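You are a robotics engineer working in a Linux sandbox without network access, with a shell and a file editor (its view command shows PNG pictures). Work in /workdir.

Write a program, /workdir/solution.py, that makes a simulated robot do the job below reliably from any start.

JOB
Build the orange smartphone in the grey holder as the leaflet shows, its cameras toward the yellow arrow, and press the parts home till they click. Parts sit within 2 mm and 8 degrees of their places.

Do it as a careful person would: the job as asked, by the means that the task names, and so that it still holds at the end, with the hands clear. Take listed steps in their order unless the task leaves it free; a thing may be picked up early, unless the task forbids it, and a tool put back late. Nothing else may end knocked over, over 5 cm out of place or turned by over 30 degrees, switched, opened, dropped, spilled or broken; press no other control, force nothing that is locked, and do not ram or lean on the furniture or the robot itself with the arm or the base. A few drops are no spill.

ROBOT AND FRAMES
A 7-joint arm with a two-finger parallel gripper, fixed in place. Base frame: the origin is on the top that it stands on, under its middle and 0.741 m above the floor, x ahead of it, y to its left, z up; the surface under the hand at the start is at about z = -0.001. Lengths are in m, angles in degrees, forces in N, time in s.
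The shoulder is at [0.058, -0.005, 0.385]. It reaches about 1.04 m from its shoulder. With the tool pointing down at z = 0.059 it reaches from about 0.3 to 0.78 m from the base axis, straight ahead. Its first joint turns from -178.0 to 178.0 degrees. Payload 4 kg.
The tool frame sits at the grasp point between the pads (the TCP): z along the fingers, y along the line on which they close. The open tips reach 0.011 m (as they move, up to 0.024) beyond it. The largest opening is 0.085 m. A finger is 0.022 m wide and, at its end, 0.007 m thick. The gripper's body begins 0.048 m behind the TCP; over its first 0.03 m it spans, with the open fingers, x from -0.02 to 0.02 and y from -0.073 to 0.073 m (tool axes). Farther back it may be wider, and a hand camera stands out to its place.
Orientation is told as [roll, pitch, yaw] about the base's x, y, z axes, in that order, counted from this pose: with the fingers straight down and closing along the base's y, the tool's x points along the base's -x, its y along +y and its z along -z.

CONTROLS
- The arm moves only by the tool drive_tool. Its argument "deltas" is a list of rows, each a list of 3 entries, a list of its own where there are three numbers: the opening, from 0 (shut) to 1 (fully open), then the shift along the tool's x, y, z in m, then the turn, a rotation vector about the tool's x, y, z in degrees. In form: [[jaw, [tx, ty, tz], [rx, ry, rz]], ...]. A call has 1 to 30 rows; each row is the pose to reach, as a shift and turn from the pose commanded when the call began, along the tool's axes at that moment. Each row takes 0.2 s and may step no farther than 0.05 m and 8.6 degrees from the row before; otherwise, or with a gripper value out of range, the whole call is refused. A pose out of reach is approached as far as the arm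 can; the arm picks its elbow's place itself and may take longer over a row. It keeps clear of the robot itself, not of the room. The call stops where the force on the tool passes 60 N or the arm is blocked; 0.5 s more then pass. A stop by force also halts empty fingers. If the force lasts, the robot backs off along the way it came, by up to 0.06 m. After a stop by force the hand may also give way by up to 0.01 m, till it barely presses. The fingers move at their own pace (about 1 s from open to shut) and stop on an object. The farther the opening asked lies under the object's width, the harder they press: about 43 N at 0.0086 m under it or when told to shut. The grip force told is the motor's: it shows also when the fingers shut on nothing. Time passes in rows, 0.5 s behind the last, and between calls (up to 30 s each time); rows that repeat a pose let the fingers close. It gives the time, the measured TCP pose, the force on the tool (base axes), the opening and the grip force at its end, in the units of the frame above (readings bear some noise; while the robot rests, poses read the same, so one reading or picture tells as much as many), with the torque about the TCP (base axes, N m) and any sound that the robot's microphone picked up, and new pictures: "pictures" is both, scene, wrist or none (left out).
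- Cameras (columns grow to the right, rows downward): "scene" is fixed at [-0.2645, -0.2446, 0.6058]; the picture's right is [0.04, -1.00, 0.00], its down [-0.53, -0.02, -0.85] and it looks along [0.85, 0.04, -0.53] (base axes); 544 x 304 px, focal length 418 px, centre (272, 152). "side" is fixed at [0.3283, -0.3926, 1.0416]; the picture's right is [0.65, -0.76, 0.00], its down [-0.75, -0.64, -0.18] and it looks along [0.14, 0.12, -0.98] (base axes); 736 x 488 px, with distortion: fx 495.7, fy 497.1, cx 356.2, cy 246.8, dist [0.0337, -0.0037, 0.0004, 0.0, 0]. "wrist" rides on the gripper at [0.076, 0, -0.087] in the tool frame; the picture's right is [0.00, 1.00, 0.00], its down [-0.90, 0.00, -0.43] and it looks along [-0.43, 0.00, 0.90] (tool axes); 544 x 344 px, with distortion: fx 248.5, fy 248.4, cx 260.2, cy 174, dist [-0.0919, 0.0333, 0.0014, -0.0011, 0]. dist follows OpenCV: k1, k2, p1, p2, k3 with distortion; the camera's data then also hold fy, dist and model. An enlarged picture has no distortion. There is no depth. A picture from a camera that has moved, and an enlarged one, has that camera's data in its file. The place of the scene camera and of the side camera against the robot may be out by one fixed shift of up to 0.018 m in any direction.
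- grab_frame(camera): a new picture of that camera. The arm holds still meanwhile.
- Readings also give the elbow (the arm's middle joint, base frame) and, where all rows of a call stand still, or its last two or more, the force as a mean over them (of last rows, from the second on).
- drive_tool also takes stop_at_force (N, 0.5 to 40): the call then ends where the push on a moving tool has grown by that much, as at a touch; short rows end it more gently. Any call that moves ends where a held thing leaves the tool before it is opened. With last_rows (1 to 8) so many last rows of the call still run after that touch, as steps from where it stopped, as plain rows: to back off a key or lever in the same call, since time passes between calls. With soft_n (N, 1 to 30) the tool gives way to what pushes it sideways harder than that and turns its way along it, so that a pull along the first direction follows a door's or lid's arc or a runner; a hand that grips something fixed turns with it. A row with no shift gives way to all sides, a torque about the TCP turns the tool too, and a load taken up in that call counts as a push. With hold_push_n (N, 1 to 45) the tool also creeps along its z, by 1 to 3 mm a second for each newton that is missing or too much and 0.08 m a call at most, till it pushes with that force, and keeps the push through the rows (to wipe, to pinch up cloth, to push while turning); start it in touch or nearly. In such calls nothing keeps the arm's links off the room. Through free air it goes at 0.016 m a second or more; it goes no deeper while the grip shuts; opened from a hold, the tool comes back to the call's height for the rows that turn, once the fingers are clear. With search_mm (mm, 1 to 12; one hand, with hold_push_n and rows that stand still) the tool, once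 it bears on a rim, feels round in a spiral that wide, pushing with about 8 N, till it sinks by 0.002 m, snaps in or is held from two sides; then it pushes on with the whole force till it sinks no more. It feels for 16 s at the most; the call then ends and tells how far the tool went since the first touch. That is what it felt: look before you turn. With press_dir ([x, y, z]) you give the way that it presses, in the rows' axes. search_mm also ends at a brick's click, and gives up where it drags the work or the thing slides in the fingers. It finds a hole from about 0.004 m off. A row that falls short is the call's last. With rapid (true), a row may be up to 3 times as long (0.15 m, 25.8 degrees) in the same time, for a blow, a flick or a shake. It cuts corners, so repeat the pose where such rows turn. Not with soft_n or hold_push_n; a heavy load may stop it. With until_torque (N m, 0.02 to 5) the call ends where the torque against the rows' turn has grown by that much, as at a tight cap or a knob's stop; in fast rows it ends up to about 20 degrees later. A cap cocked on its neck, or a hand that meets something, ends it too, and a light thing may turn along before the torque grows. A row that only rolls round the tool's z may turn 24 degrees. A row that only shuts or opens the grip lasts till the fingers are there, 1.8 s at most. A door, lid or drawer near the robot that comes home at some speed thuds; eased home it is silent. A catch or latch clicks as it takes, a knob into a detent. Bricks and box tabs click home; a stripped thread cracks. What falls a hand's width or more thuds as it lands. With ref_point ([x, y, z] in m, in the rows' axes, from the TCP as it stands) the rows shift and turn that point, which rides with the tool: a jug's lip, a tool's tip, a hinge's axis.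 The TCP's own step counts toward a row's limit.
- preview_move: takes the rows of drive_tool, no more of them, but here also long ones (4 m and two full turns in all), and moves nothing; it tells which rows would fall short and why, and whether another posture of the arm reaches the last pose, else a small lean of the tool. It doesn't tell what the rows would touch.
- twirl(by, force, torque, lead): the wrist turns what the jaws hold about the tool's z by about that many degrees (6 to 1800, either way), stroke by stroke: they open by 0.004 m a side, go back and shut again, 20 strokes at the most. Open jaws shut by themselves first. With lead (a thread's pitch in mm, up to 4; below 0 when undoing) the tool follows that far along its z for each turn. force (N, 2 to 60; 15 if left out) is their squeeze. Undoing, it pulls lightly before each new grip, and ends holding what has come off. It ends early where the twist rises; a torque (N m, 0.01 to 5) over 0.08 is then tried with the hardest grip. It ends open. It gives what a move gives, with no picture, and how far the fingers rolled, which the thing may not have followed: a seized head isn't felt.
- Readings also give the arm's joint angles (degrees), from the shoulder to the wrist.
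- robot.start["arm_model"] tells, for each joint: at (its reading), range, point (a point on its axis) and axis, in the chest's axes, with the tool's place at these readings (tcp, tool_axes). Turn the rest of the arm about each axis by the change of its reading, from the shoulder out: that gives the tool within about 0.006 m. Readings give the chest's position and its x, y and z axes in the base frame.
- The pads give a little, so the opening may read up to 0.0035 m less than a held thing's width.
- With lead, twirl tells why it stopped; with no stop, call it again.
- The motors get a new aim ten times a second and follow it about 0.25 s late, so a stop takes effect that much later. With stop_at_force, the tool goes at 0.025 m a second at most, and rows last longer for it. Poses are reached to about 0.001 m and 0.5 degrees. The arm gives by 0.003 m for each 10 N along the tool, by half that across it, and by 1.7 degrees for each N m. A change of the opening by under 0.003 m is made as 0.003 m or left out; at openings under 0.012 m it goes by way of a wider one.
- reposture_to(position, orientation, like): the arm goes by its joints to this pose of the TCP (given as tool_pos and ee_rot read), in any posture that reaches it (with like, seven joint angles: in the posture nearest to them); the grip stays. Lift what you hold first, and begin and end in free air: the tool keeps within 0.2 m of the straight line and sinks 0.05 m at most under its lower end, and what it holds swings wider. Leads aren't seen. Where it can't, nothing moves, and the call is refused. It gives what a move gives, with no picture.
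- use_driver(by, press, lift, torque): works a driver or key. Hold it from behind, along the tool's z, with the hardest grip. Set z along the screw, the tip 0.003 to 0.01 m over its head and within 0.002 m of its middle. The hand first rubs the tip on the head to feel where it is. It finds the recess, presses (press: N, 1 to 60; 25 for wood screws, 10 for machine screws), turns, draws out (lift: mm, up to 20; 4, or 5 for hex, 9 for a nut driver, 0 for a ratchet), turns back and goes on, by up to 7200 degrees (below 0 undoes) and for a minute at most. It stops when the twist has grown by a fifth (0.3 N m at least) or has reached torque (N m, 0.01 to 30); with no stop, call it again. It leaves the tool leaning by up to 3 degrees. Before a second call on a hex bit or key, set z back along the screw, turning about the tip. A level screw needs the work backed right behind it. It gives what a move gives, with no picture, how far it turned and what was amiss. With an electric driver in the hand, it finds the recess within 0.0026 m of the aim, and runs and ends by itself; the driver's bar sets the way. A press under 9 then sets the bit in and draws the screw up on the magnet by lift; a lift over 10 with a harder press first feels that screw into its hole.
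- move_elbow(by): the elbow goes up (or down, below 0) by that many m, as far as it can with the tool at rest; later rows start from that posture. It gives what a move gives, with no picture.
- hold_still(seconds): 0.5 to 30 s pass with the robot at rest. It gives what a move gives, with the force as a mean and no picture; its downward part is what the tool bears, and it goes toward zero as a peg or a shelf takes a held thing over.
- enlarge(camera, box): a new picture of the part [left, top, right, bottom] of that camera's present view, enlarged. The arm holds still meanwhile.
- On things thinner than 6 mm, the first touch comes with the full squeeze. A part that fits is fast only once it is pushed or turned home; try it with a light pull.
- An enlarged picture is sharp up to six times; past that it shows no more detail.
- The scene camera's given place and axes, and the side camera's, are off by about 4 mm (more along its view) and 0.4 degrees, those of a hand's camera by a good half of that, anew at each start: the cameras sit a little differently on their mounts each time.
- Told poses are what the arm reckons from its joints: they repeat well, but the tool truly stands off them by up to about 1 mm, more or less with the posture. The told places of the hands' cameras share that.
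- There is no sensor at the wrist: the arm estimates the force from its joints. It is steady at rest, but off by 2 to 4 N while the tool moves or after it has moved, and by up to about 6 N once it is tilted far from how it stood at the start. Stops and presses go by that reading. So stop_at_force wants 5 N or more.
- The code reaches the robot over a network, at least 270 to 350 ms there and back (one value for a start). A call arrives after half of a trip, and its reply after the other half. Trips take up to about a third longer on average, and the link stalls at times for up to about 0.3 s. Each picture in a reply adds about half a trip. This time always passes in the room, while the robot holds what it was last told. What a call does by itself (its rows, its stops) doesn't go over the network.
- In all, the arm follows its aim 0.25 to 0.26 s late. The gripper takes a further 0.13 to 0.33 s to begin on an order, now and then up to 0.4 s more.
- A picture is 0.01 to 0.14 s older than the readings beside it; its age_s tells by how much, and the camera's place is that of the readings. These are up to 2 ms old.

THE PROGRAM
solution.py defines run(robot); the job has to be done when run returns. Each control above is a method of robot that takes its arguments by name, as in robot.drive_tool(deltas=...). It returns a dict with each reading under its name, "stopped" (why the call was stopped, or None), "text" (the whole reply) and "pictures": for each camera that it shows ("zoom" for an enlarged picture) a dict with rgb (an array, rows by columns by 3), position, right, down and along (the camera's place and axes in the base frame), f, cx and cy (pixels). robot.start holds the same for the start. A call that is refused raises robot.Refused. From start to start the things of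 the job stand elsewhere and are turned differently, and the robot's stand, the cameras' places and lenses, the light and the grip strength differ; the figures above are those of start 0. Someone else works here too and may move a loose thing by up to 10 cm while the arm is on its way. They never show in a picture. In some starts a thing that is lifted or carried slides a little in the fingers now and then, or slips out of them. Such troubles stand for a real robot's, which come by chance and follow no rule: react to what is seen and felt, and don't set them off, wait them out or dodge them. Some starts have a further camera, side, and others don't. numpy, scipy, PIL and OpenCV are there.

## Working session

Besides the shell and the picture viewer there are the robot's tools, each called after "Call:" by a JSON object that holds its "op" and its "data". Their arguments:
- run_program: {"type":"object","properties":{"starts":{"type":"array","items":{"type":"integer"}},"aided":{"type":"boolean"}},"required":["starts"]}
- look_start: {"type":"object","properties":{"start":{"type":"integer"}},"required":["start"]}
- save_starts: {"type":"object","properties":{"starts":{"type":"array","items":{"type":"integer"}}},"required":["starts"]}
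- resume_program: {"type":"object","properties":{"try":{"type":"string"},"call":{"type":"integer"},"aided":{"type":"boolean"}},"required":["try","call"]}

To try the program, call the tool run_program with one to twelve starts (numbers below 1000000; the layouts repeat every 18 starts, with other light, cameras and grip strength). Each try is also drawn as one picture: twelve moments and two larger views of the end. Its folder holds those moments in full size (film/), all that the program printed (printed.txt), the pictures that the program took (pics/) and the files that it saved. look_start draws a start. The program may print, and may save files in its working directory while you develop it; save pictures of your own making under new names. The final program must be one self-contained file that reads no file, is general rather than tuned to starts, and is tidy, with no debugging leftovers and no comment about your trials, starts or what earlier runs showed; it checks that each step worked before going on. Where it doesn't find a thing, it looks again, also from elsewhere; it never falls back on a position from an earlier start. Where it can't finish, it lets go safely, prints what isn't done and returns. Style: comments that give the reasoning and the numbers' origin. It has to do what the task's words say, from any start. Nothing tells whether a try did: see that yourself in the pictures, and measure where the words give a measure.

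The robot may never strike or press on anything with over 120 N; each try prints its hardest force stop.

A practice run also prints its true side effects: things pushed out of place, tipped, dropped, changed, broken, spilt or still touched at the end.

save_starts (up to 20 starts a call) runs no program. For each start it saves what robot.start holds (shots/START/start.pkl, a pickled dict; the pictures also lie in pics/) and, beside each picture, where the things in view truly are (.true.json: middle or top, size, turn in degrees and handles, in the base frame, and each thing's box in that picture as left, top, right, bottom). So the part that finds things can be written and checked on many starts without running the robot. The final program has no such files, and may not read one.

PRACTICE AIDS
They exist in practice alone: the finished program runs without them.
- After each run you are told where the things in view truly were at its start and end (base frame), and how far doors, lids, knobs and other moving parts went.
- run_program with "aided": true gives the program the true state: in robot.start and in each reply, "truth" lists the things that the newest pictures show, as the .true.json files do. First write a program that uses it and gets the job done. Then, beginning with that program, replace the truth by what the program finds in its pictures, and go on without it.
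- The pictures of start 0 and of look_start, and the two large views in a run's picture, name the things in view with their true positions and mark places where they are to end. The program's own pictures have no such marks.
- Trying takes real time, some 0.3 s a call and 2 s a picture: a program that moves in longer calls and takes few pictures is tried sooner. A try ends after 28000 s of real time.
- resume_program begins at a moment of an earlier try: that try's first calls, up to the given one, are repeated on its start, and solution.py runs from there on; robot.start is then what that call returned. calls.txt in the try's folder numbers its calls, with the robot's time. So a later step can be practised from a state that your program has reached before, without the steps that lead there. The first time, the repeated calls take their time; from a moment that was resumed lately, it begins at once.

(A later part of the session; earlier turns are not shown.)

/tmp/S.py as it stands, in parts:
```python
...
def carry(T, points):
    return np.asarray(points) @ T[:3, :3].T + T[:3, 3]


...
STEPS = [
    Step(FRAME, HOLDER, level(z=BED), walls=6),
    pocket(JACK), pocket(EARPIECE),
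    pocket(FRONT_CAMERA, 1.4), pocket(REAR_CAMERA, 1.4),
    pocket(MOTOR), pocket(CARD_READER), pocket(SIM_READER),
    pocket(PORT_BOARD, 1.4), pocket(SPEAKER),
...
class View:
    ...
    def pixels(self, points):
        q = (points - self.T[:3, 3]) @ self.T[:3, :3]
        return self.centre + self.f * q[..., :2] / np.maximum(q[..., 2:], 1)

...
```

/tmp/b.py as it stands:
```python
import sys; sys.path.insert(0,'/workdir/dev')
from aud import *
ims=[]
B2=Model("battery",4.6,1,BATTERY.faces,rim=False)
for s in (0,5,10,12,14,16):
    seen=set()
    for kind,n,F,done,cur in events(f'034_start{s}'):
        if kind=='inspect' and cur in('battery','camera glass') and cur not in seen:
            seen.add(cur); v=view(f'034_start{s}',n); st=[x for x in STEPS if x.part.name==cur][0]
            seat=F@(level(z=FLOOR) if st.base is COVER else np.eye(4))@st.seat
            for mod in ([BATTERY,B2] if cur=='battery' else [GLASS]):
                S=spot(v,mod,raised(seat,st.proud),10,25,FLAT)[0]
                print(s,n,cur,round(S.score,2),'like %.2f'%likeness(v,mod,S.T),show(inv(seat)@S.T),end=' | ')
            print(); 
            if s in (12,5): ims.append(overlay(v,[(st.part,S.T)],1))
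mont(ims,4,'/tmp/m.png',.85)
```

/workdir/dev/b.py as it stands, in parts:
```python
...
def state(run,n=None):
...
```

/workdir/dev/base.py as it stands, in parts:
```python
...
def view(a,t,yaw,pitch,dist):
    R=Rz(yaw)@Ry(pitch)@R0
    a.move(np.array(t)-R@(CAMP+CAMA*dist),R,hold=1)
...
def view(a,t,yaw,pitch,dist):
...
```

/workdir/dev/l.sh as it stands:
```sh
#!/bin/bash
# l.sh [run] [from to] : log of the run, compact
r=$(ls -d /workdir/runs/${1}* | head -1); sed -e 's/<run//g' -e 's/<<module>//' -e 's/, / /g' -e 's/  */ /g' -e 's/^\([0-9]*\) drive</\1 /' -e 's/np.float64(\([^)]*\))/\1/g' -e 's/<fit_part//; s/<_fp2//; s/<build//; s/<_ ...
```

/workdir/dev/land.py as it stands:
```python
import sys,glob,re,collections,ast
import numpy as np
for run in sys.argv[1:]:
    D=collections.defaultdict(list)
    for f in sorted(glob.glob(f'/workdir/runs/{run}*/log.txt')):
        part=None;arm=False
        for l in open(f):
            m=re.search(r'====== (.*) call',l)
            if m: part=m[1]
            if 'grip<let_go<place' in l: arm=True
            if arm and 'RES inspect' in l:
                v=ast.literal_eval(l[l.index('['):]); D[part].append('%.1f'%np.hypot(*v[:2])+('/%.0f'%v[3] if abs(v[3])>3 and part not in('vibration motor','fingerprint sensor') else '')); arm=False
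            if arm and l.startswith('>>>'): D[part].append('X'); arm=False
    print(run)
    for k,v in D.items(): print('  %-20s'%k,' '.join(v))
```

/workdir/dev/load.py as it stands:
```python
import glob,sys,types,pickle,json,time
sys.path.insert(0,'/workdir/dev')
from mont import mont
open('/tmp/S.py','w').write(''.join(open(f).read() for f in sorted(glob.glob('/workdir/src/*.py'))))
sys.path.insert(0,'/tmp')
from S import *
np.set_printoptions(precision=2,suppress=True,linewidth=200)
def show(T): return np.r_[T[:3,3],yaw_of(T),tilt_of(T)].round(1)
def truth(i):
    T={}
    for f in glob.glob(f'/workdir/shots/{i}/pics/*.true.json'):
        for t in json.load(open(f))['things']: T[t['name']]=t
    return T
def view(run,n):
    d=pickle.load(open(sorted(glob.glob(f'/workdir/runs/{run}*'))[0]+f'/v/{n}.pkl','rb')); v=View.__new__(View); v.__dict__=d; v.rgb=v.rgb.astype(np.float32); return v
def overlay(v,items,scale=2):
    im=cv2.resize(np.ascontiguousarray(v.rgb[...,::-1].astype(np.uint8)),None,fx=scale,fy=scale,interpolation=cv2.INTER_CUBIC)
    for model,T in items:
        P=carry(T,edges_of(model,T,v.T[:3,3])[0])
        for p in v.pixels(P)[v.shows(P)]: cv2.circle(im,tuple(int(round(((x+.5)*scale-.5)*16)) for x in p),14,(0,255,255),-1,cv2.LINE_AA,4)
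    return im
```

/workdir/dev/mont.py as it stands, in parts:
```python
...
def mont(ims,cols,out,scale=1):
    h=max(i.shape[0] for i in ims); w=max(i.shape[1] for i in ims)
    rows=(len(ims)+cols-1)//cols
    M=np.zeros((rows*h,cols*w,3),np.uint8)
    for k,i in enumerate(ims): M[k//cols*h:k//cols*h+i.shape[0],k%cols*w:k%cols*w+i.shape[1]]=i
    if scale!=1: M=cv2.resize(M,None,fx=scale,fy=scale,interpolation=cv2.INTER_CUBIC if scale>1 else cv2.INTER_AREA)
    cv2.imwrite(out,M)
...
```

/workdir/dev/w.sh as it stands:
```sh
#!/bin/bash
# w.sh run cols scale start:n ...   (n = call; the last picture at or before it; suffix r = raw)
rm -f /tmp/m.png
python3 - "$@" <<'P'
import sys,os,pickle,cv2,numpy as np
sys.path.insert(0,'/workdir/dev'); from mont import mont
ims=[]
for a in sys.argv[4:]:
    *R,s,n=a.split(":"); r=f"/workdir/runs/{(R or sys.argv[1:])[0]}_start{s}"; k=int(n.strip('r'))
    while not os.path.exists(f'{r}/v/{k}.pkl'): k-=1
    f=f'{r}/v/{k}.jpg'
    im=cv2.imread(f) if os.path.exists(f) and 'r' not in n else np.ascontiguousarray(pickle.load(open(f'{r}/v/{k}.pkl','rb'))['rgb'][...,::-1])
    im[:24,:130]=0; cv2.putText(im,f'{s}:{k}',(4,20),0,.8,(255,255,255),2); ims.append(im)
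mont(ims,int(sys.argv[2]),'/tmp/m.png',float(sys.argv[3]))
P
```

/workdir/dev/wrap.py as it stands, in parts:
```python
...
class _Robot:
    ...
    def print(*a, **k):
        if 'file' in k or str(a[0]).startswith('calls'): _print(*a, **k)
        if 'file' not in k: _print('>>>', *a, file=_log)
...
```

View /tmp/m.png

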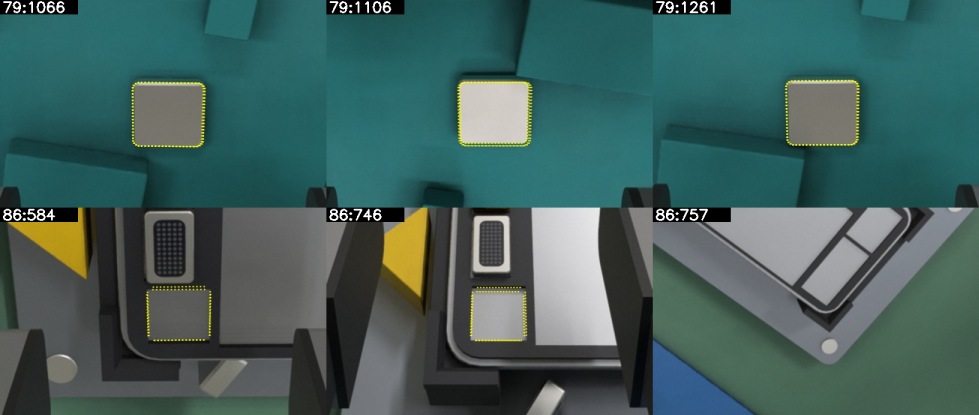

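```bash
cd /workdir; grep -E "^(598|599|600|601|602) " runs/081_start86/log.txt | cut -c1-260; grep "^600\b" runs/081_start86/calls.txt | cut -c1-400; echo; grep -h -B1 " reposture<" runs/0[68]*/log.txt | grep -v "^--" | sed 's/.* t //; s/ F .* o / /' | paste - - | sed 's/, / /g' | cut -c1-200 | awk 'NR%3==0' | head -40;  grep -c " reposture<" runs/0[68]*/log.txt | tr '\n' ' ' | sed 's/runs.//g; s/.log.txt//g'
```

```text
598 drive<follow<travel<travel<approach 28  t 1377.1 [494.7, -46.3, 71.5] [-0.8, 65.1, 162.8] F [4.1, -2.4, -0.2] o 41.9 0.1 [-51, 126, -54, 143, 26, -117, 89]  {'out of reach, approached as far as the arm can': 'row 13 (row 13: joint 2, 4, 6 at its end (1 is 
599 drive<follow<reposture<travel<travel 5  t 1379.7 [536.9, -37.9, 121.7] [-0.7, 65.1, 163.0] F [4.2, -1.8, 0.2] o 41.9 0.1 [-46, 126, -74, 142, 16, -117, 100]  
600 reposture<travel<travel<approach<pick<fit_part 0  t 1388.9 [602.0, -128.4, 105.1] [10.3, 19.7, 154.1] F [-5.2, 1.5, 2.1] o 42.9 1.6 [-5, 49, -2, 101, 50, 24, -68] n the tool passed its limit at 70 N (th {'stops so far': '1, the hardest at 70 N'}
601 drive<follow<move<travel<travel 17  t 1393.9 [420.4, -52.1, 69.6] [-0.9, 64.5, 46.4] F [1.4, 0.9, 0.6] o 41.9 0.0 [30, 81, 29, 72, 6, 85, -146]  {'stops so far': '1, the hardest at 70 N'}
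602 drive<follow<move<travel<travel 4  t 1395.6 [418.5, -49.5, 72.1] [0.3, 65.1, 46.8] F [1.4, 1.5, -0.1] o 41.9 0.1 [30, 81, 29, 72, 5, 87, -146]  {'stops so far': '1, the hardest at 70 N'}
600 1395.6 s drive_tool

209.4 [175.7 -311.8 359.5] [0.1 -0.3 20.3] 0.0 36.3 [-13 11 68 110 -11 66 -75]  	214.2 [174.8 -312.1 360.0] [0.2 0.2 20.3] 0.0 35.6 [-86 8 -18 108 3 65 -93]  
368.5 [412.4 43.9 359.6] [-0.1 0.1 97.3] 0.0 36.8 [-28 14 -43 104 10 66 -101]  	370.2 [411.5 44.3 359.7] [-0.1 0.1 97.2] 0.0 37.2 [-20 12 -32 104 7 66 -97]  
818.5 [151.6 -65.4 360.1] [0.2 0.0 48.2] 0.0 32.7 [-28 -27 4 134 2 73 -101]  	824.0 [-74.1 -268.3 360.0] [-0.1 -0.1 -26.5] 0.0 32.2 [-113 2 4 114 0 64 -89]  
984.6 [338.7 107.5 360.2] [0.0 -0.1 111.1] 0.0 32.3 [-90 -27 -82 112 -27 74 -51]  	991.8 [340.2 106.8 360.0] [0.1 -0.3 110.7] 0.0 33.0 [-14 4 -36 112 2 64 -92]  
1165.3 [150.4 -66.8 360.3] [-0.1 0.0 47.7] 0.0 32.0 [-28 -27 5 134 2 73 -101]  	1170.9 [-74.2 -268.7 359.7] [0.2 0.2 -26.5] 0.0 32.2 [-114 2 3 113 0 64 -90]  
1317.7 [338.4 108.2 359.8] [0.2 0.1 111.1] 0.0 32.5 [-90 -27 -82 112 -27 74 -52]  	1323.8 [340.4 107.1 359.6] [0.0 0.2 111.0] 0.0 32.6 [-12 4 -35 112 3 64 -93]  
411.8 [179.9 -532.2 122.1] [0.1 0.1 -89.6] 41.7 0.0 [-104 64 -53 83 55 61 130]  	415.2 [180.4 -532.0 121.8] [0.0 0.0 -89.8] 41.7 0.1 [-81 51 -7 85 7 45 162]  
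319.7 [298.3 -144.9 116.7] [-0.3 0.0 148.4] 85.1 0.1 [19 71 88 140 101 -75 -93]  	325.3 [297.8 -145.2 116.0] [0.1 0.2 148.8] 85.1 0.1 [-40 34 -11 138 38 10 -38]  
577.3 [365.5 -107.5 359.9] [0.0 0.4 -109.0] 0.0 36.7 [-60 9 -45 109 7 65 83]  	579.0 [365.5 -106.6 359.7] [0.2 -0.1 -109.0] 0.0 36.8 [-52 8 -36 109 5 65 85]  
868.6 [140.3 -300.5 360.4] [0.3 -0.2 -165.0] 0.0 37.1 [-31 3 47 113 -2 64 94]  	871.7 [139.4 -300.5 359.8] [-0.2 0.0 -165.0] 0.0 37.0 [-70 4 6 112 0 65 91]  
1256.0 [444.3 -70.1 360.1] [-0.2 0.1 -100.4] 0.0 37.1 [-53 25 -61 98 22 71 67]  	1258.7 [445.2 -71.6 360.1] [-0.1 -0.3 -100.5] 0.0 36.9 [-30 16 -26 98 8 68 82]  
1665.3 [434.8 148.5 359.6] [0.1 -0.4 -68.7] 0.0 36.5 [-12 22 -47 96 17 70 72]  	1667.5 [433.2 147.1 360.4] [0.2 0.0 -68.6] 0.0 36.9 [3 17 -24 97 7 68 83]  
2019.6 [291.9 187.8 360.0] [0.1 -0.2 -50.7] 0.0 37.5 [-3 4 -45 112 4 64 86]  	2021.1 [293.0 189.3 359.8] [0.1 -0.2 -50.7] 0.0 37.1 [2 4 -39 112 3 64 87]  
589.2 [212.6 -257.2 360.3] [0.1 -0.1 -149.4] 0.0 32.4 [-97 4 -40 112 3 64 87]  	590.5 [212.8 -258.3 360.4] [0.1 -0.1 -149.4] 0.0 32.2 [-97 4 -40 112 3 64 87]  
1786.2 [247.4 391.0 360.3] [0.2 -0.2 -25.5] 0.0 39.3 [32 26 -48 90 20 72 71]  	1789.2 [247.7 392.5 359.6] [0.0 0.0 -25.4] 0.0 39.1 [62 20 -3 91 1 69 89]  
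207.6 [176.8 -311.0 360.5] [0.0 0.0 20.9] 0.0 37.9 [-12 10 68 110 -10 66 -76]  	212.5 [175.7 -311.0 360.1] [-0.1 -0.2 20.4] 0.0 37.5 [-85 7 -17 108 2 65 -92]  
461.5 [513.1 202.6 116.7] [0.0 0.1 -116.3] 38.8 0.1 [-5 59 -51 95 55 54 -4]  	465.4 [513.6 201.6 116.4] [-0.1 0.1 -116.3] 38.8 0.1 [23 46 -1 96 1 38 39]  
999.6 [217.9 -34.0 114.9] [-0.1 20.1 -47.0] 70.0 0.2 [-3 40 31 143 129 -32 35]  	1005.1 [217.4 -34.2 114.6] [0.0 20.1 -46.9] 70.0 0.1 [-52 44 -35 142 38 24 116]  
204.0 [-10.4 -83.1 360.1] [0.1 -0.1 166.0] 0.0 30.8 [-132 -27 0 134 0 73 117]  	213.8 [601.6 359.4 359.7] [-0.3 0.0 -56.6] 0.0 30.6 [36 54 9 30 -7 97 92]  
1204.2 [418.3 9.4 176.4] [0.2 0.0 -34.3] 0.0 30.4 [-36 41 -54 120 49 45 96]  	1206.6 [418.3 9.9 176.3] [0.0 0.0 -34.1] 0.0 30.5 [-17 31 -25 120 24 33 121]  
980.9 [629.3 319.4 115.8] [0.2 0.2 2.8] 0.0 35.0 [14 70 -44 54 44 70 132]  	982.9 [630.3 319.0 116.5] [0.1 0.2 2.8] 0.0 35.2 [20 66 -25 54 25 65 141]  
118.9 [391.0 115.5 360.1] [0.0 -0.1 109.2] 0.0 36.1 [-15 12 -41 105 9 66 -100]  	120.5 [390.1 114.8 359.8] [0.0 -0.1 109.2] 0.0 35.8 [-10 11 -34 105 7 66 -97]  
1425.7 [415.6 -100.5 175.4] [0.0 0.1 -46.4] 0.0 34.7 [-53 43 -55 118 50 47 101]  	1428.4 [415.5 -100.5 175.7] [0.0 -0.1 -46.5] 0.0 34.3 [-30 31 -19 119 18 33 132]  
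185.1 [628.2 247.5 360.5] [0.1 0.0 113.5] 0.0 34.2 [10 52 -46 43 35 94 -105]  	188.8 [628.5 247.3 360.3] [0.0 -0.1 113.5] 0.0 34.8 [29 47 15 45 -11 90 -85]  
286.3 [393.3 -66.2 174.2] [-0.1 -0.1 -43.6] 0.0 33.6 [22 33 46 126 140 -37 9]  	293.4 [392.8 -66.4 174.2] [0.0 0.0 -43.8] 0.0 33.4 [-33 30 -29 124 28 32 119]  
180.1 [603.5 340.4 360.7] [-0.3 0.1 122.1] 0.0 34.8 [20 56 -48 34 39 98 -103]  	183.9 [603.8 339.9 359.7] [0.1 0.1 122.1] 0.0 35.0 [37 51 17 35 -13 94 -85]  
235.7 [385.8 482.6 360.5] [0.0 0.0 146.1] 0.0 35.5 [39 46 -42 56 29 88 -106]  	238.6 [386.7 482.8 359.7] [0.0 0.0 146.0] 0.0 35.5 [56 40 1 57 0 83 -90]  
637.0 [263.4 -240.5 359.8] [0.1 0.0 -139.6] 0.0 37.0 [-101 10 -58 110 9 65 80]  	640.0 [263.9 -240.0 359.7] [0.1 -0.1 -139.7] 0.0 37.1 [-65 5 -16 111 2 64 88]  
141.9 [215.6 -255.9 360.3] [0.1 0.0 -148.5] 0.0 34.9 [-21 1 40 114 -1 64 92]  	144.9 [216.7 -256.5 359.6] [0.1 0.0 -148.5] 0.0 35.1 [-50 2 9 114 0 64 91]  
207.8 [102.1 -309.5 360.0] [0.0 -0.2 -172.2] 0.0 35.0 [-20 6 69 113 -6 65 99]  	211.9 [101.2 -308.7 359.5] [-0.1 0.2 -172.3] 0.0 35.8 [-81 4 2 112 0 65 91]  
136.8 [203.0 -263.7 359.7] [-0.3 0.1 -151.4] 0.0 32.1 [-7 2 57 114 -2 65 94]  	140.5 [203.1 -264.1 359.6] [-0.3 0.1 -151.4] 0.0 32.6 [-61 2 1 113 0 65 91]  
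215.8 [188.0 -271.7 360.5] [0.1 0.0 25.2] 0.0 30.7 [-4 2 64 115 -2 65 -86]  	220.8 [187.9 -271.7 360.1] [0.1 0.1 25.2] 0.0 30.9 [-82 3 -18 113 1 65 -91]  
282.0 [-26.4 -73.0 360.0] [0.1 -0.1 0.5] 0.0 30.7 [-113 -28 13 134 6 74 -56]  	292.2 [361.5 542.4 360.0] [0.0 0.0 151.0] 0.0 30.7 [68 47 20 44 -14 90 -83]  
189.4 [163.3 -286.5 360.1] [-0.2 0.2 20.1] 0.0 33.8 [-6 3 68 114 -3 64 -85]  	194.4 [162.6 -286.7 360.3] [0.2 -0.1 19.6] 0.0 33.7 [-91 4 -22 112 1 65 -92]  
187.5 [658.0 185.3 359.9] [-0.1 -0.3 107.0] 0.0 35.9 [-150 -54 -127 41 -41 98 -72]  	197.9 [658.9 186.8 359.9] [0.1 -0.1 107.4] 0.0 36.8 [22 48 16 42 -12 92 -84]  
1050.2 [103.0 -490.9 113.0] [0.1 65.1 43.3] 46.1 0.0 [-6 94 67 115 -44 13 -64]  	1055.0 [102.3 -491.2 112.9] [-0.1 65.3 42.8] 46.1 0.1 [-12 85 57 114 29 11 -134]  
180.3 [435.0 147.0 360.6] [0.2 -0.1 111.7] 0.0 31.9 [-114 -31 -106 95 -30 77 -56]  	187.1 [434.8 147.9 359.7] [-0.1 0.0 111.7] 0.0 31.4 [4 17 -23 96 7 68 -97]  
230.8 [86.5 -117.3 359.9] [-0.2 0.1 1.7] 0.0 32.1 [-97 -26 -10 133 -4 73 -89]  	239.5 [618.6 140.7 359.7] [0.2 0.0 104.2] 0.0 32.1 [15 39 1 59 -1 82 -89]  
638.7 [363.2 -157.4 174.1] [0.0 0.3 -46.8] 0.0 32.2 [9 35 52 125 136 -40 26]  	646.7 [363.2 -157.1 174.0] [0.0 0.0 -47.0] 0.0 32.8 [-47 30 -26 124 25 31 136]  
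159.8 [181.1 274.9 360.4] [-0.2 -0.3 156.1] 0.0 36.8 [23 5 -46 112 3 64 -94]  	161.1 [181.3 273.8 360.2] [-0.1 -0.3 156.1] 0.0 36.9 [28 4 -40 112 2 64 -92]  
063_start39:20 063_start47:1 063_start48:19 063_start50:4 063_start56:1 063_start57:6 063_start58:2 063_start59:2 063_start60:5 063_start61:2 063_start62:1 063_start63:6 064_start14:7 064_start3:6 064_start47:0 064_start49:2 064_start5:8 064_start50:1 064_start51:6 064_start6:3 064_start9:0 065_start46:5 065_start65:2 065_start66:9 065_start67:0 065_start68:9 065_start69:5 065_start70:0 065_start71:1 065_start72:3 065_start73:4 065_start74:2 065_start76:1 081_start76:4 081_start77:10 081_start78:16 081_start79:3 081_start80:6 081_start81:12 081_start83:8 081_start84:6 081_start85:13 081_start86:60 081_start87:9 081_start88:3 
```

```bash
cd /workdir/dev; python3 - <<'E'
from b import *
s=state('081_start79',1075); b=s.bench; print(b.table,[p.name for p in b.stands]); ims=[]
for n in (1066,1106,1061):
    v=view('081_start79',n); im=overlay(v,[],1)
    for p,(T,lo,hi) in b.stands.items():
        P=carry(T,[(lo[0],lo[1],0),(hi[0],lo[1],0),(hi[0],hi[1],0),(lo[0],hi[1],0)])
        cv2.polylines(im,[v.pixels(P).round().astype(np.int32)],True,(0,0,255),1)
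    ims.append(im)
mont(ims,3,'/tmp/m.png',.7)
E
cd ..; python3 dev/s.py 081_start79 | grep -E "battery|wide|narrow" | cut -c1-200
```

```text
-6.836352085016738 ['frame', 'headphone jack', 'earpiece', 'front camera', 'rear camera', 'vibration motor', 'memory card reader', 'sim reader', 'charging port board', 'loudspeaker', 'main board', 'large shield', 'small shield', 'battery', 'narrow bracket', 'fingerprint sensor', 'camera glass']
812 battery: (y-90) [-.0 .3 0] z-0.2 snap@11
845 wide brac: (y-90) [-.2 -.1 0] z-0.3 snap@23
878 narrow br: (y-90) [-.0 .6 0] z-0.3 snap@18 [-.0 .1 0] z-1.5 [.5 .1 0] z-1.7 [.3 -.1 0] z-1.9 [-.6 .2 -0] z-1.3 ~0.8 [.0 .3 -0] z-1.6
```

View /tmp/m.png

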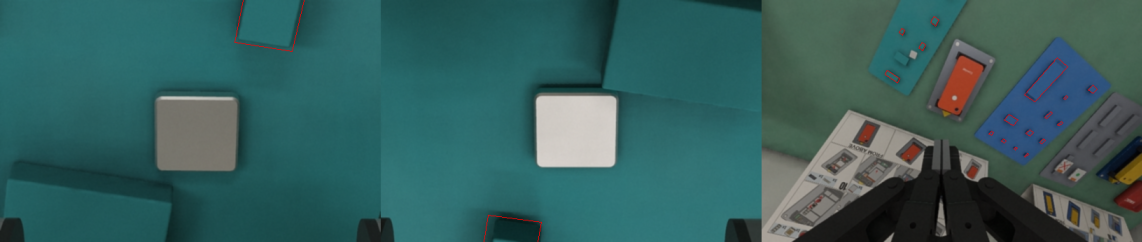

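```bash
cd /workdir; dev/l.sh 081_start79 845 853 | cut -c1-150; cd dev; python3 - <<'E'
from b import *
for r in sorted(glob.glob('/workdir/runs/081*')):
    n=max(int(f.split('/')[-1][:-4]) for f in glob.glob(r+'/state/*.pkl'))
    d=pickle.load(open(f'{r}/state/{n}.pkl','rb'))
    print(r[-2:],[STEPS[k].part.name for k in d['built'] if STEPS[k].part.name not in d['stands']])
E
cd ..; dev/l.sh 081_start80 1050 1100 | grep -v "jog\|follow\|rise" | cut -c1-130; dev/w.sh 081 3 0.6 80:1060 80:1068 80:1081 80:1086 80:1096 80:1104
```

```text
845 look<audit<attempt {box: [233 136 324 193]}
 # RES ====== wide bracket call 845 real 2765
 # RES plan wide bracket 0 [453.24 -274.76 -2.89 -25.32 0.0] (w 53.2 yaw -90 shift 0.0 lean 0 foot 0 turn 0 doubts 0)
846 follow<travel<travel<approach 10 t 1847.0 [453.0 -275.0 65.0] [-0.1 0.0 -115.4] F [0.0 -1.4 1.5] o 83.6 0.1 [-37 51 -3 100 5 29 95] 
847 look<examine<g<approach<pick {box: [192 134 325 218]}
 # readings 847 [(0.89 0 [452.86 -272.35 -6.08 -25.28 0.25]) (0.89 0 [452.86 -272.35 -6.08 -25.28 0.25])]
 # fit examine wide bracket [847] [452.88 -272.31 -6.02 -25.26 0.06] d [0. 0.04 0.06] [-0.06 0. 0.02] share 0.89
 # RES examine 847 0 [452.88 -272.31 -6.02 -25.26 0.0]
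 # RES plan wide bracket 0 [452.88 -272.31 -6.02 -25.26 0.0] (w 53.2 yaw -90 shift 0.0 lean 0 foot 0 turn 0 doubts 0)
848 follow<pick 7 t 1851.2 [453.3 -272.2 18.2] [-0.1 0.0 -115.4] F [-0.8 -0.6 1.9] o 58.5 0.1 
849 touch<pick 22 {stop_at_force: 6.0} t 1854.3 [453.7 -272.5 11.8] [0.0 0.0 -115.4] F [-1.8 -1.0 1.6] o 58.5 0.0 row 12 
 # fit pick wide bracket [847] [452.51 -272.78 -7.16 -25.26 0.29] d [-0.12 -0.04 0. ] [-0.29 0.01 0. ] share 0.83
850 jog<settle<pick 8 t 1856.7 [452.2 -272.4 13.5] [-0.1 0.0 -115.4] F [-1.7 -1.7 -0.5] o 58.5 0.1 
851 grip<pick 1 t 1858.3 [452.2 -272.4 13.5] [-0.1 0.0 -115.4] F [-1.6 -1.7 -0.6] o 54.3 0.0 
852 grip<pick 1 t 1860.1 [452.2 -272.4 13.6] [-0.1 0.0 -115.4] F [-1.7 -1.7 -0.2] o 53.2 35.9 
853 look<pick<attempt {box: [148 144 369 283]}
 # spot wide bracket 853 [(0.81 [451.84 -272.39 -7.06 -25.65 0.73]) (0.38 [453.39 -269.39 -7.06 -25.64 0.86])] 0.0s
 # RES hold 853 [-0.29 -0.14 -0.27] [-0.7 0.08 -0.25] o 53.2
 # RES slide 853 [ 0.1 -0.8 -0. ]
76 []
77 ['orange cover']
78 ['wide bracket', 'orange cover']
79 ['wide bracket', 'orange cover']
80 ['wide bracket', 'orange cover']
81 ['wide bracket', 'orange cover']
83 []
84 ['wide bracket', 'orange cover']
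85 ['wide bracket', 'orange cover']
86 []
87 ['wide bracket', 'orange cover']
88 []
1051 look<place<attempt {box: [177 164 340 267]}
 # spot camera glass 1051 [(0.55 [554.61 335.55 34.07 2.46 0.06]) (0.18 [554.78 332.0 34.08 2.72 0.21])] 0.0s
 # RES hold 1051 [ 0. -0.1 0.14] [ 0.04 -0.48 -0.04] o 14.8
 # fit locate orange cover [1051] [575.56 285.18 22.86 4.16 0.0] d [1.12 0.02 0.0 1.77 0.0]
 # RES shift 1.1
1054 look<place<attempt {box: [176 163 340 267]}
 # spot camera glass 1054 [(0.53 [554.14 334.94 34.37 3.74 0.08]) (0.18 [554.39 331.42 34.38 3.9 0.12])] 0.0s
 # RES hold 1054 [-0.01 -0.11 0.14] [ 0.05 -0.46 -0.16] o 14.8
 # fit locate orange cover [1054] [575.55 285.26 22.86 4.16 0.0] d [0.0 0.08 0.0 -0.0 0.0]
1059 look<place<attempt {box: [175 162 340 266]}
 # spot camera glass 1059 [(0.53 [553.52 334.94 34.37 3.82 0.18]) (0.23 [553.29 338.49 34.37 3.73 0.15])] 0.0s
 # RES hold 1059 [-0.03 -0.1 0.14] [-0.06 -0.48 -0.08] o 14.8
 # fit locate orange cover [1059] [575.3 285.45 22.86 4.01 0.0] d [-0.24 0.21 0.0 -0.15 0.0]
1063 look<place<attempt {box: [176 163 339 267]}
 # spot camera glass 1063 [(0.54 [553.94 335.05 34.17 3.72 0.04]) (0.24 [553.71 338.57 34.17 3.77 0.11])] 0.0s
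 # RES hold 1063 [-0.01 -0.1 0.14] [ 0.14 -0.41 -0.18] o 14.8
 # fit locate orange cover [1063] [575.56 285.43 22.86 4.3 0.0] d [0.26 -0.04 0.0 0.29 0.0]
1064 grip<let_go<place 1 t 2071.2 [554.1 335.3 56.8] [0.1 -0.4 -176.1] F [-2.0 -2.3 -3.3] o 18.7 0.1 
1065 let_go<place 5 t 2073.1 [553.5 334.8 68.6] [0.1 -0.4 -176.1] F [-1.5 -2.5 -5.5] o 18.7 0.0 
1067 look<look_down_on<inspect<g<seat_part {box: [175 72 338 175]}
 # spot camera glass 1067 [(0.98 [552.08 333.09 30.86 3.54 0.09])] 0.1s
 # fit locate orange cover [1067] [574.84 285.13 22.86 2.63 0.0] d [-0.74 -0.24 0.0 -1.67 0.0]
 # RES shift 0.8
 # RES inspect 1067 camera glass [-2.54 -2.05 1.2 0.91 0.0]
1070 touch<feel<g<put_finger_on 15 {stop_at_force: 6.0} t 2084.0 [552.6 333.3 57.0] [-0.1 -0.2 -176.6] F [-2.6 1.4 -1.1] o 0.0 35.
 # RES feel 1070 z 33.46 off -0.20
1071 nudge<g<seat_part 9 t 2086.6 [554.9 335.4 56.9] [-0.2 -0.3 -177.1] F [-3.2 -1.2 -1.5] o 0.0 35.2 
 # RES nudge 1072
1074 look<look_down_on<inspect<g<seat_part {box: [178 73 339 175]}
 # spot camera glass 1074 [(0.97 [552.75 333.46 30.86 1.82 0.1])] 0.1s
 # fit locate orange cover [1074] [575.34 285.42 22.86 2.47 0.0] d [0.5 0.26 0.0 -0.16 0.0]
 # RES inspect 1074 camera glass [-2.5 -2.04 1.2 -0.65 0.0]
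1077 touch<feel<g<put_finger_on 15 {stop_at_force: 6.0} t 2098.3 [554.1 334.0 57.0] [0.1 0.2 -178.2] F [-1.4 0.3 -1.6] o 0.0 35.3 
 # RES feel 1077 z 33.46 off -0.20
1078 nudge<g<seat_part 9 t 2100.9 [555.2 335.7 56.6] [0.1 0.1 -177.7] F [-3.1 -1.4 -0.9] o 0.0 36.1 
1079 nudge<g<seat_part 18 t 2105.3 [557.1 337.0 56.2] [0.0 0.3 -177.7] F [-1.6 1.3 1.6] o 0.0 35.8 
 # RES nudge 1080
1082 look<look_down_on<inspect<g<seat_part {box: [175 70 338 174]}
 # spot camera glass 1082 [(0.98 [554.99 332.19 30.86 -0.48 0.08])] 0.1s
 # fit locate orange cover [1082] [575.15 285.26 22.86 2.47 0.0] d [-0.19 -0.16 0.0 0.0 0.0]
 # RES inspect 1082 camera glass [-0.12 -3.24 1.2 -2.95 0.0]
>>> the camera glass does not go home as it lies
 # RES ====== camera glass call 1083 real 2477
 # RES plan camera glass 0 [554.99 332.19 30.86 -0.48 0.0] (w 15 yaw 180 shift 0.0 lean 0 foot 0 turn 0 doubts 0)
1085 look<examine<g<approach<pick {box: [202 165 316 237]}
 # readings 1085 [(0.93 0 [554.63 332.42 29.98 0.04 3.84])]
 # fit examine camera glass [1085] [554.42 332.58 29.67 -0.43 0.12] d [-0.2 0.16 -0.31] [-0.12 0.02 -0.47] share 0.98
 # RES examine 1085 0 [554.42 332.58 29.67 -0.43 0.0]
 # RES plan camera glass 0 [554.42 332.58 29.67 -0.43 0.0] (w 15 yaw 180 shift 0.0 lean 0 foot 0 turn 0 doubts 0)
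 # fit pick camera glass [1085] [555.08 332.57 30.66 -1.44 0.13] d [ 0.03 -0. -0. ] [-0.11 -0.07 -1.01] share 0.96
1089 grip<pick 1 t 2125.2 [555.0 332.7 54.9] [0.0 -0.1 179.6] F [-2.3 -0.6 -2.8] o 16.4 0.1 
1090 grip<pick 1 t 2127.2 [555.3 334.7 61.8] [-0.3 0.0 179.7] F [-4.2 0.1 7.7] o 4.4 30.8 
>>> the fingers missed the camera glass
1091 grip<recover<attempt 1 t 2129.7 [555.5 334.9 63.3] [-0.3 -0.1 179.7] F [-1.1 0.1 -3.0] o 20.0 0.0 
 # RES ====== camera glass call 1093 real 2496
1095 look<look_down_on<inspect<g<seat_part {box: [170 68 339 175]}
1096 look<examine<g<inspect<g<seat_part {box: [177 73 333 172]}
1098 look<look_from_above<examine<g<inspect {box: [75 72 232 171]}
>>> the camera glass is not where it was
 # RES ====== camera glass call 1100 real 2517
```

View /tmp/m.png

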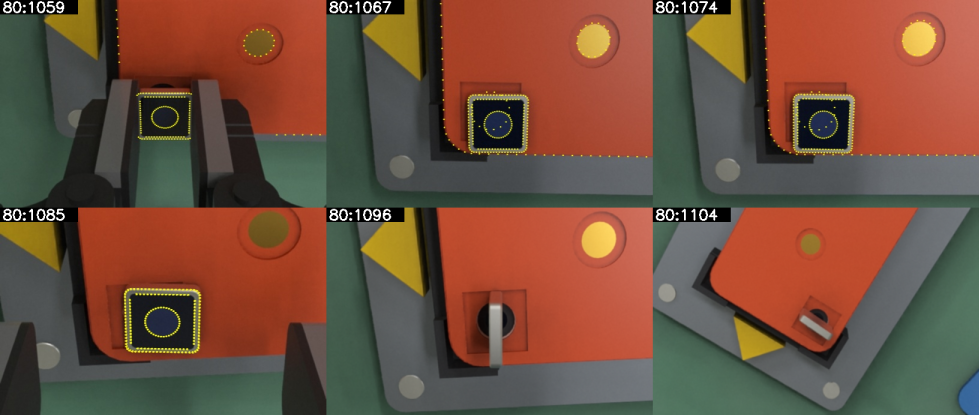

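```bash
cd /workdir; python3 dev/land.py 0[68] | cut -c1-260; dev/l.sh 081_start81 1156 1176 | grep -v "readings\|plan"| cut -c1-130;  dev/w.sh 081 3 0.6 81:1152 81:1156 81:1169 77:906 86:590 86:473
```

```text
0[68]
  frame                0.6 0.7 0.8 0.2 0.2 0.5 1.3 1.7 0.1 0.4 0.8 0.3 0.5 0.4 0.3 1.1/-5 1.3/-6 3.0 3.2/8 0.9 0.5 0.3 0.4 0.2 0.2 0.4 0.3 0.5 1.0 0.8 0.1 0.2 0.6 0.6 0.4 0.6 0.3 0.5 0.5 1.0 0.3
  earpiece             0.1 0.1 0.1 0.3 0.3 0.0 0.2 0.1 0.1 0.3 0.3 0.4 0.3 0.3 0.2 0.3 0.2 0.4 0.0 0.1 0.5 0.0 0.3 0.4 0.2 1.0 0.2 0.3 0.1
  front camera         0.3 0.2 0.2 0.1 0.5 0.4 0.1 0.3 0.0 0.3 0.2 0.3 0.4/4 0.4 0.1 0.1 0.1 0.3 0.1 0.6 0.3 0.2 0.4 0.3 0.3 0.3 0.1 0.5 0.1 0.1
  memory card reader   0.3 0.2 0.2 0.3 0.1 0.2 0.3 0.1 0.2 0.2 0.3 0.2 0.2 0.3 0.3 0.3 0.3 0.3 0.2 0.1 0.2 0.3 0.1 0.2 0.1 0.3 0.2
  sim reader           0.2 0.2 0.1 0.3 0.3 0.2 0.3 0.2 0.6 0.2 0.3 0.2 0.2 0.2 0.2 0.3 0.3 0.4 0.3 0.1 0.2 0.4 0.3 0.1 0.1 0.2 0.3 0.2
  headphone jack       0.3 0.3 0.1 0.5 0.4 0.3 0.2 0.3 0.2 0.2 0.3 0.2 0.2 0.1 0.2 0.2 0.2 0.2 0.4 0.2 0.2 0.2 0.2 0.2 0.3 0.3 0.3 0.3 0.2
  rear camera          0.3 0.4 0.2 0.2 0.2 0.4 0.4 0.1 0.1/-5 0.3 0.2 0.2/4 0.5 0.2 0.2 0.1 0.6 0.7 0.2 0.3 0.3 0.1 0.1 0.2 0.4 0.6 0.3
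  vibration motor      0.2 0.3 0.5 0.3 0.3 0.5 0.5 0.2 0.5 0.4 0.3 0.1 0.1 0.3 0.4 0.3 0.3 0.3 0.5 0.3 0.5 0.4 0.2 0.1 0.1
  charging port board  0.3 0.4 0.2 0.4 0.5 0.1 0.3 0.2 0.4 0.1 0.2 0.4 0.4 0.1 0.2 0.3 0.3 0.1 0.4 0.3 0.2 0.1 0.2 0.7 0.3 0.1 0.4 0.4 0.1
  loudspeaker          0.5 0.2 0.3 0.5 0.6 0.4 0.2 0.3 0.3 0.3 0.3 0.2 0.5 0.4 0.5 0.5 0.4 0.2 0.3 0.1 0.3 0.0 0.7 0.3 0.4 0.1 0.6
  main board           0.2 0.1 0.2 0.4 0.4 0.4 0.6 0.2 0.1 0.2 0.1 0.4 0.4 0.5 0.2 0.3 0.5 0.5 0.3 0.2 0.4 0.3 0.2 0.4 0.2 0.2 0.1 0.3 0.4
  large shield         0.3 0.4 0.1 0.5 0.3 0.1 0.2 0.3 0.4 0.2 0.3 0.3 0.4 0.3 0.3 0.1 0.3 0.3 0.1 0.2 0.2 0.2 0.3 0.1 0.4 0.1 0.1 0.4
  small shield         0.4 0.1 0.2 0.2 0.2 0.3 0.2 0.4 0.7 0.4 0.4 0.5 0.2 0.3 0.2 0.2 X 0.3 0.1 1.8 0.4 0.1 X 0.3 0.4 0.2 0.3 0.3
  battery              0.2 0.7 0.3 0.5 0.3 0.3 0.3 0.1 0.4 0.3 0.5 0.3 0.4 0.3 0.2 0.2 0.1 0.4 0.8 0.3 0.4 0.1 0.8 0.5
  wide bracket         0.4/4 0.4 0.3 0.3 0.1 0.1 0.3 0.1 0.4 0.4 0.1 0.3 0.3 0.6 0.1 0.2 0.2 0.2 0.2 0.2 0.3 0.0 0.2 0.1
  narrow bracket       0.2 0.7 0.6 0.2 0.2 0.6 0.8 0.4 0.7 0.8 0.4 0.7 0.7 0.6 0.7 0.6 0.3 0.6 0.4 0.8 0.7
  orange cover         0.4 0.4 0.6 0.1 0.2 0.5 0.7 0.1 0.3 0.5 0.4 0.0 0.5 0.7 1.2 0.9 0.5 0.4 0.2 0.4 0.4 0.4 0.3 0.5
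  fingerprint sensor   0.3 0.4 0.4 0.3 0.2 0.6 0.4 0.1 0.6 0.4 0.4 0.4 0.6 0.3 0.1 0.3 0.1 0.6 0.2 0.2 0.2 0.3 0.6
  camera glass         0.2 0.3 0.1 0.6 0.2 0.1/-6 2.7/-5 0.3 4.4/5 0.3 0.2 0.2 0.1 0.1 0.4 0.6 0.6 3.3 0.2 0.2
1156 look<examine<g<approach<pick {box: [189 131 325 217]}
 # RES examine 1156 0 [357.11 -173.29 1.03 -129.89 3.72]
1157 follow<pick 7 t 2410.2 [358.3 -172.0 26.1] [3.8 0.2 140.3] F [0.4 -0.9 4.8] o 58.5 0.9 
1158 touch<pick 22 {stop_at_force: 6.0} t 2411.9 [358.0 -172.2 26.0] [4.5 0.1 140.2] F [-0.4 -0.7 3.6] o 58.5 0.6 row 5y 
1159 jog<settle<pick 8 t 2414.4 [358.7 -171.6 26.7] [3.3 0.0 140.2] F [1.9 0.4 1.1] o 58.1 0.0 
1160 jog<settle<pick 8 t 2416.9 [358.7 -172.4 27.3] [3.3 0.0 140.2] F [1.6 -0.1 0.5] o 58.1 0.0 
1161 jog<settle<pick 8 t 2419.3 [357.5 -172.2 27.1] [3.3 0.0 140.2] F [2.1 -0.5 0.5] o 58.1 0.1 
1162 grip<pick 1 t 2420.9 [357.5 -172.2 27.3] [3.3 0.0 140.2] F [1.6 -1.0 0.9] o 54.2 0.3 
1163 grip<pick 1 t 2422.5 [356.0 -174.4 29.0] [3.9 0.0 140.2] F [-1.6 -2.1 5.3] o 44.9 1.9 
>>> the fingers missed the narrow bracket
1164 grip<recover<attempt 1 t 2424.4 [356.0 -174.0 29.1] [4.1 -0.1 140.2] F [0.4 0.3 0.2] o 58.5 0.0 
1165 follow<move<recover<attempt 5 t 2426.2 [356.5 -172.7 69.1] [3.4 0.1 140.2] F [0.7 0.0 -0.2] o 58.5 0.1 
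 # RES ====== narrow bracket call 1165 real 3083
1166 follow<travel<travel<approach 6 t 2429.4 [358.2 -172.8 70.3] [3.4 0.1 140.2] F [0.0 -0.5 -0.6] o 83.1 0.1 [-41 46 -19 125 58 
1167 look<examine<g<approach<pick {box: [190 134 326 219]}
 # RES examine 1167 0 [357.92 -172.66 1.12 -129.66 3.66]
1168 follow<travel<travel<approach 17 t 2436.9 [348.1 -184.3 70.8] [-0.2 0.0 50.4] F [1.1 0.6 0.1] o 44.5 0.0 [-36 44 -5 127 19 10
1169 look<examine<g<approach<pick {box: [180 139 346 243]}
 # RES examine 1169 0 [357.86 -173.3 1.07 -129.74 3.48]
1170 follow<pick 7 t 2441.7 [348.5 -184.9 33.1] [0.1 0.2 50.1] F [-1.0 -1.1 7.4] o 19.5 0.3 
1171 touch<pick 22 {stop_at_force: 6.0} t 2443.3 [348.8 -184.8 33.2] [0.0 0.1 50.1] F [0.2 -0.5 2.1] o 19.1 0.0 row 4y 
1172 jog<settle<pick 8 t 2445.8 [348.0 -184.9 33.5] [0.0 0.1 50.1] F [0.9 -1.1 1.6] o 19.1 0.0 
1173 grip<pick 1 t 2447.4 [348.0 -184.9 33.5] [0.0 0.1 50.1] F [0.9 -1.1 1.7] o 15.2 0.1 
1174 grip<pick 1 t 2449.0 [348.0 -184.9 33.5] [0.0 0.1 50.1] F [0.9 -1.1 1.6] o 4.7 0.1 
>>> the fingers missed the narrow bracket
1175 grip<recover<attempt 1 t 2450.5 [348.0 -184.9 33.5] [0.0 0.1 50.1] F [0.9 -1.0 1.6] o 18.7 0.0 
1176 follow<move<recover<attempt 4 t 2452.1 [347.5 -184.9 70.8] [-0.1 0.1 50.1] F [-0.1 -1.1 -1.0] o 18.7 0.1 
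 # RES ====== narrow bracket call 1176 real 3110
```

View /tmp/m.png

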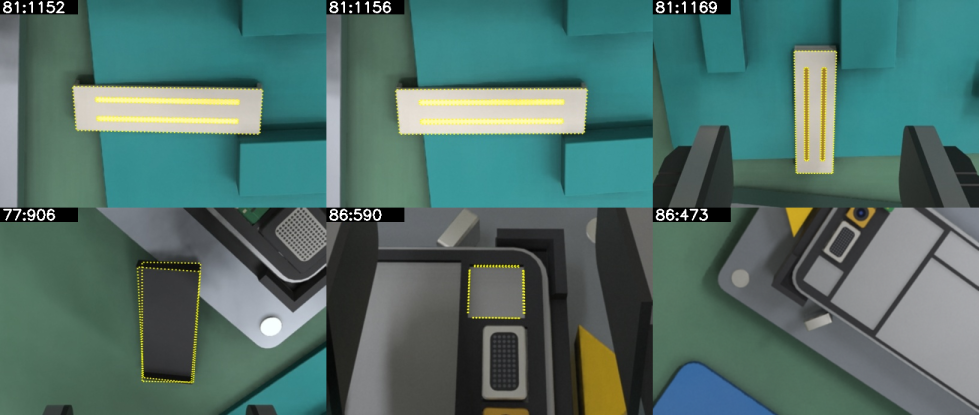

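```bash
cd /workdir; for r in runs/0[68]*; do awk -v r=${r#runs/} '/====== camera glass/{g=1} g&&/RES plan/{p=$0; sub(/.*yaw., /,"",p); sub(/,.*/,"",p)} g&&/fit locate/{s=$0; sub(/.*\] \[/,"[",s); match($0,/\] \[[^\]]*\]/); t=substr($0,RSTART+3,RLENGTH-4); split(t,a,", "); L=L sprintf(" (%.1f %.1f %.1f)",a[1]%10,a[2]%10,a[4])} g&&/grip<let_go<place/{L=L " REL"} g&&/RES inspect/{print r,"y" p,L,$7,$8,$10; exit}' $r/log.txt; done | cut -c1-230
```

```text
063_start57 y0  (0.9 4.8 -123.5) (0.9 4.8 -123.1) (0.9 4.8 -123.2) REL (1.4 4.7 -123.1) [0.02, -0.21, -0.01,
063_start59 y0  (7.5 -3.1 -133.2) (7.3 -3.2 -133.0) REL (7.7 -3.2 -133.0) [0.14, -0.26, -0.04,
063_start60 y0  (1.9 5.9 -124.6) (1.8 5.7 -124.4) REL (2.1 5.8 -124.5) [0.1, 0.07, -0.23,
063_start61 y90  (1.3 -7.9 -44.9) (1.4 -8.4 -44.4) (1.6 -8.5 -44.3) (1.1 -8.9 -44.0) (0.9 -8.8 -44.0) REL (1.1 -8.7 -44.3) [-0.32, 0.54, 1.62,
063_start62 y180  (5.0 5.9 3.3) (5.3 5.6 3.1) (5.3 5.7 3.0) (5.6 5.5 2.8) (5.7 5.6 2.8) (5.7 5.6 2.7) REL (5.7 5.8 2.6) [-0.14, -0.07, 0.05,
063_start63 y0  (4.8 -7.6 -136.8) (4.6 -7.7 -136.7) (4.7 -7.7 -136.7) (4.4 -7.8 -136.5) (4.4 -7.8 -136.5) REL (4.8 -8.0 -136.4) [-0.09, 0.07, -6.39,
064_start3 y0  (9.7 4.4 -123.2) (9.6 4.2 -123.2) (9.6 4.3 -123.2) (9.7 4.5 -122.8) (9.8 4.7 -122.8) (9.7 4.7 -122.7) (9.5 4.7 -122.7) (9.8 4.5 -122.7) (9.5 4.7 -122.7) (9.5 4.6 -122.7) REL (9.7 4.8 -122.8) [2.49, -1.11, -5.18,
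065_start65 y90  (8.4 -3.0 -90.0) (7.7 -3.6 -89.3) (7.7 -3.5 -89.4) REL (8.7 -3.5 -89.4) [-0.06, 0.34, 0.09,
065_start66 y-90  (2.6 -3.7 -137.4) (2.5 -4.0 -137.5) (2.3 -3.9 -137.6) (2.4 -4.2 -137.4) REL (2.5 -4.3 -137.4) [1.41, -4.18, 4.65,
065_start67 y0  (3.8 -8.4 -125.5) (3.6 -8.6 -125.4) (3.6 -8.5 -125.2) (3.3 -8.5 -125.3) (3.6 -8.4 -125.3) REL (3.8 -8.2 -125.5) [0.08, -0.3, 0.09,
065_start68 y-90  (9.9 -5.5 -133.8) (9.6 -5.6 -133.9) (9.8 -5.6 -133.8) (9.8 -5.5 -133.8) (9.9 -5.5 -133.9) (9.8 -5.5 -133.8) REL (9.9 -5.7 -133.8) [-0.16, 0.01, 0.57,
065_start69 y-90  (5.1 3.2 -121.1) (5.1 3.3 -121.2) (5.0 3.2 -121.2) (5.0 3.2 -121.2) REL (4.8 2.8 -121.2) [-0.23, 0.06, -0.42,
065_start70 y0  (9.4 5.0 -2.4) (9.4 4.8 -2.3) (9.4 4.9 -2.3) REL (9.5 4.9 -2.3) [0.06, -0.0, 0.77,
065_start71 y90  (1.2 -4.9 -33.2) (1.1 -4.8 -33.0) (1.4 -4.8 -33.0) REL (1.3 -5.1 -32.9) [0.02, 0.05, -0.09,
065_start72 y90  (4.2 4.8 -5.5) (4.4 4.4 -5.2) (4.5 4.4 -5.1) (4.5 4.4 -5.2) (4.0 4.6 -5.3) (4.4 5.0 -5.0) (4.3 4.9 -5.0) (4.3 4.9 -5.1) REL (4.2 4.5 -5.1) [-0.3, 0.26, -0.17,
065_start74 y180  (7.0 0.3 -10.4) (7.0 0.3 -10.7) REL (6.7 0.2 -10.8) [-0.64, -0.0, 0.03,
081_start77 y-90  (6.8 -4.1 -132.7) (6.6 -4.4 -132.6) [-0.08, -0.05, -1.01,
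081_start78 y-90  (2.6 5.5 -123.8) (2.4 5.6 -123.9) (2.9 5.9 -124.1) (2.6 5.6 -124.0) (2.6 5.4 -124.0) REL (2.7 5.3 -124.1) [0.02, -0.59, -0.17,
081_start80 y180  (4.4 5.1 2.4) (5.6 5.2 4.2) (5.5 5.3 4.2) (5.3 5.4 4.0) (5.6 5.4 4.3) REL (4.8 5.1 2.6) [-2.54, -2.05, 0.91,
081_start81 y0  (4.7 -8.5 -137.1) (4.8 -8.7 -137.1) (4.6 -8.5 -137.3) [0.11, 0.42, -0.76,
081_start84 y-90  (1.2 -4.8 -137.2) (1.2 -5.0 -137.2) (0.9 -4.7 -137.2) (1.2 -4.9 -137.3) (1.1 -4.9 -137.4) (1.2 -4.9 -137.4) REL (0.9 -4.9 -137.4) [-0.01, -0.18, -0.52,
081_start85 y0  (4.0 -9.0 -125.5) (3.9 -9.2 -125.4) (3.9 -9.1 -125.4) REL (4.2 -9.1 -125.3) [0.15, -0.03, 0.45,
081_start87 y-90  (3.8 3.5 -120.5) (2.8 4.2 -120.5) [-0.01, 1.31, -0.3,awk: fatal: cannot open file `runs/060_start13/log.txt' for reading: No such file or directory
awk: fatal: cannot open file `runs/060_start34/log.txt' for reading: No such file or directory
awk: fatal: cannot open file `runs/060_start36/log.txt' for reading: No such file or directory
awk: fatal: cannot open file `runs/060_start37/log.txt' for reading: No such file or directory
awk: fatal: cannot open file `runs/060_start38/log.txt' for reading: No such file or directory
awk: fatal: cannot open file `runs/060_start39/log.txt' for reading: No such file or directory
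awk: fatal: cannot open file `runs/060_start40/log.txt' for reading: No such file or directory
awk: fatal: cannot open file `runs/060_start41/log.txt' for reading: No such file or directory
awk: fatal: cannot open file `runs/060_start42/log.txt' for reading: No such file or directory
awk: fatal: cannot open file `runs/060_start43/log.txt' for reading: No such file or directory
awk: fatal: cannot open file `runs/060_start44/log.txt' for reading: No such file or directory
awk: fatal: cannot open file `runs/060_start8/log.txt' for reading: No such file or directory
awk: fatal: cannot open file `runs/061_start34/log.txt' for reading: No such file or directory
awk: fatal: cannot open file `runs/061_start38/log.txt' for reading: No such file or directory
awk: fatal: cannot open file `runs/061_start45/log.txt' for reading: No such file or directory
awk: fatal: cannot open file `runs/061_start47/log.txt' for reading: No such file or directory
awk: fatal: cannot open file `runs/061_start48/log.txt' for reading: No such file or directory
awk: fatal: cannot open file `runs/061_start49/log.txt' for reading: No such file or directory
awk: fatal: cannot open file `runs/061_start50/log.txt' for reading: No such file or directory
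awk: fatal: cannot open file `runs/061_start51/log.txt' for reading: No such file or directory
awk: fatal: cannot open file `runs/061_start52/log.txt' for reading: No such file or directory
awk: fatal: cannot open file `runs/061_start53/log.txt' for reading: No such file or directory
awk: fatal: cannot open file `runs/061_start54/log.txt' for reading: No such file or directory
awk: fatal: cannot open file `runs/061_start55/log.txt' for reading: No such file or directory
awk: fatal: cannot open file `runs/062_start34/log.txt' for reading: No such file or directory
awk: fatal: cannot open file `runs/062_start39/log.txt' for reading: No such file or directory
awk: fatal: cannot open file `runs/062_start42/log.txt' for reading: No such file or directory
awk: fatal: cannot open file `runs/062_start47/log.txt' for reading: No such file or directory
awk: fatal: cannot open file `runs/062_start48/log.txt' for reading: No such file or directory
awk: fatal: cannot open file `runs/062_start50/log.txt' for reading: No such file or directory
awk: fatal: cannot open file `runs/062_start52/log.txt' for reading: No such file or directory
```

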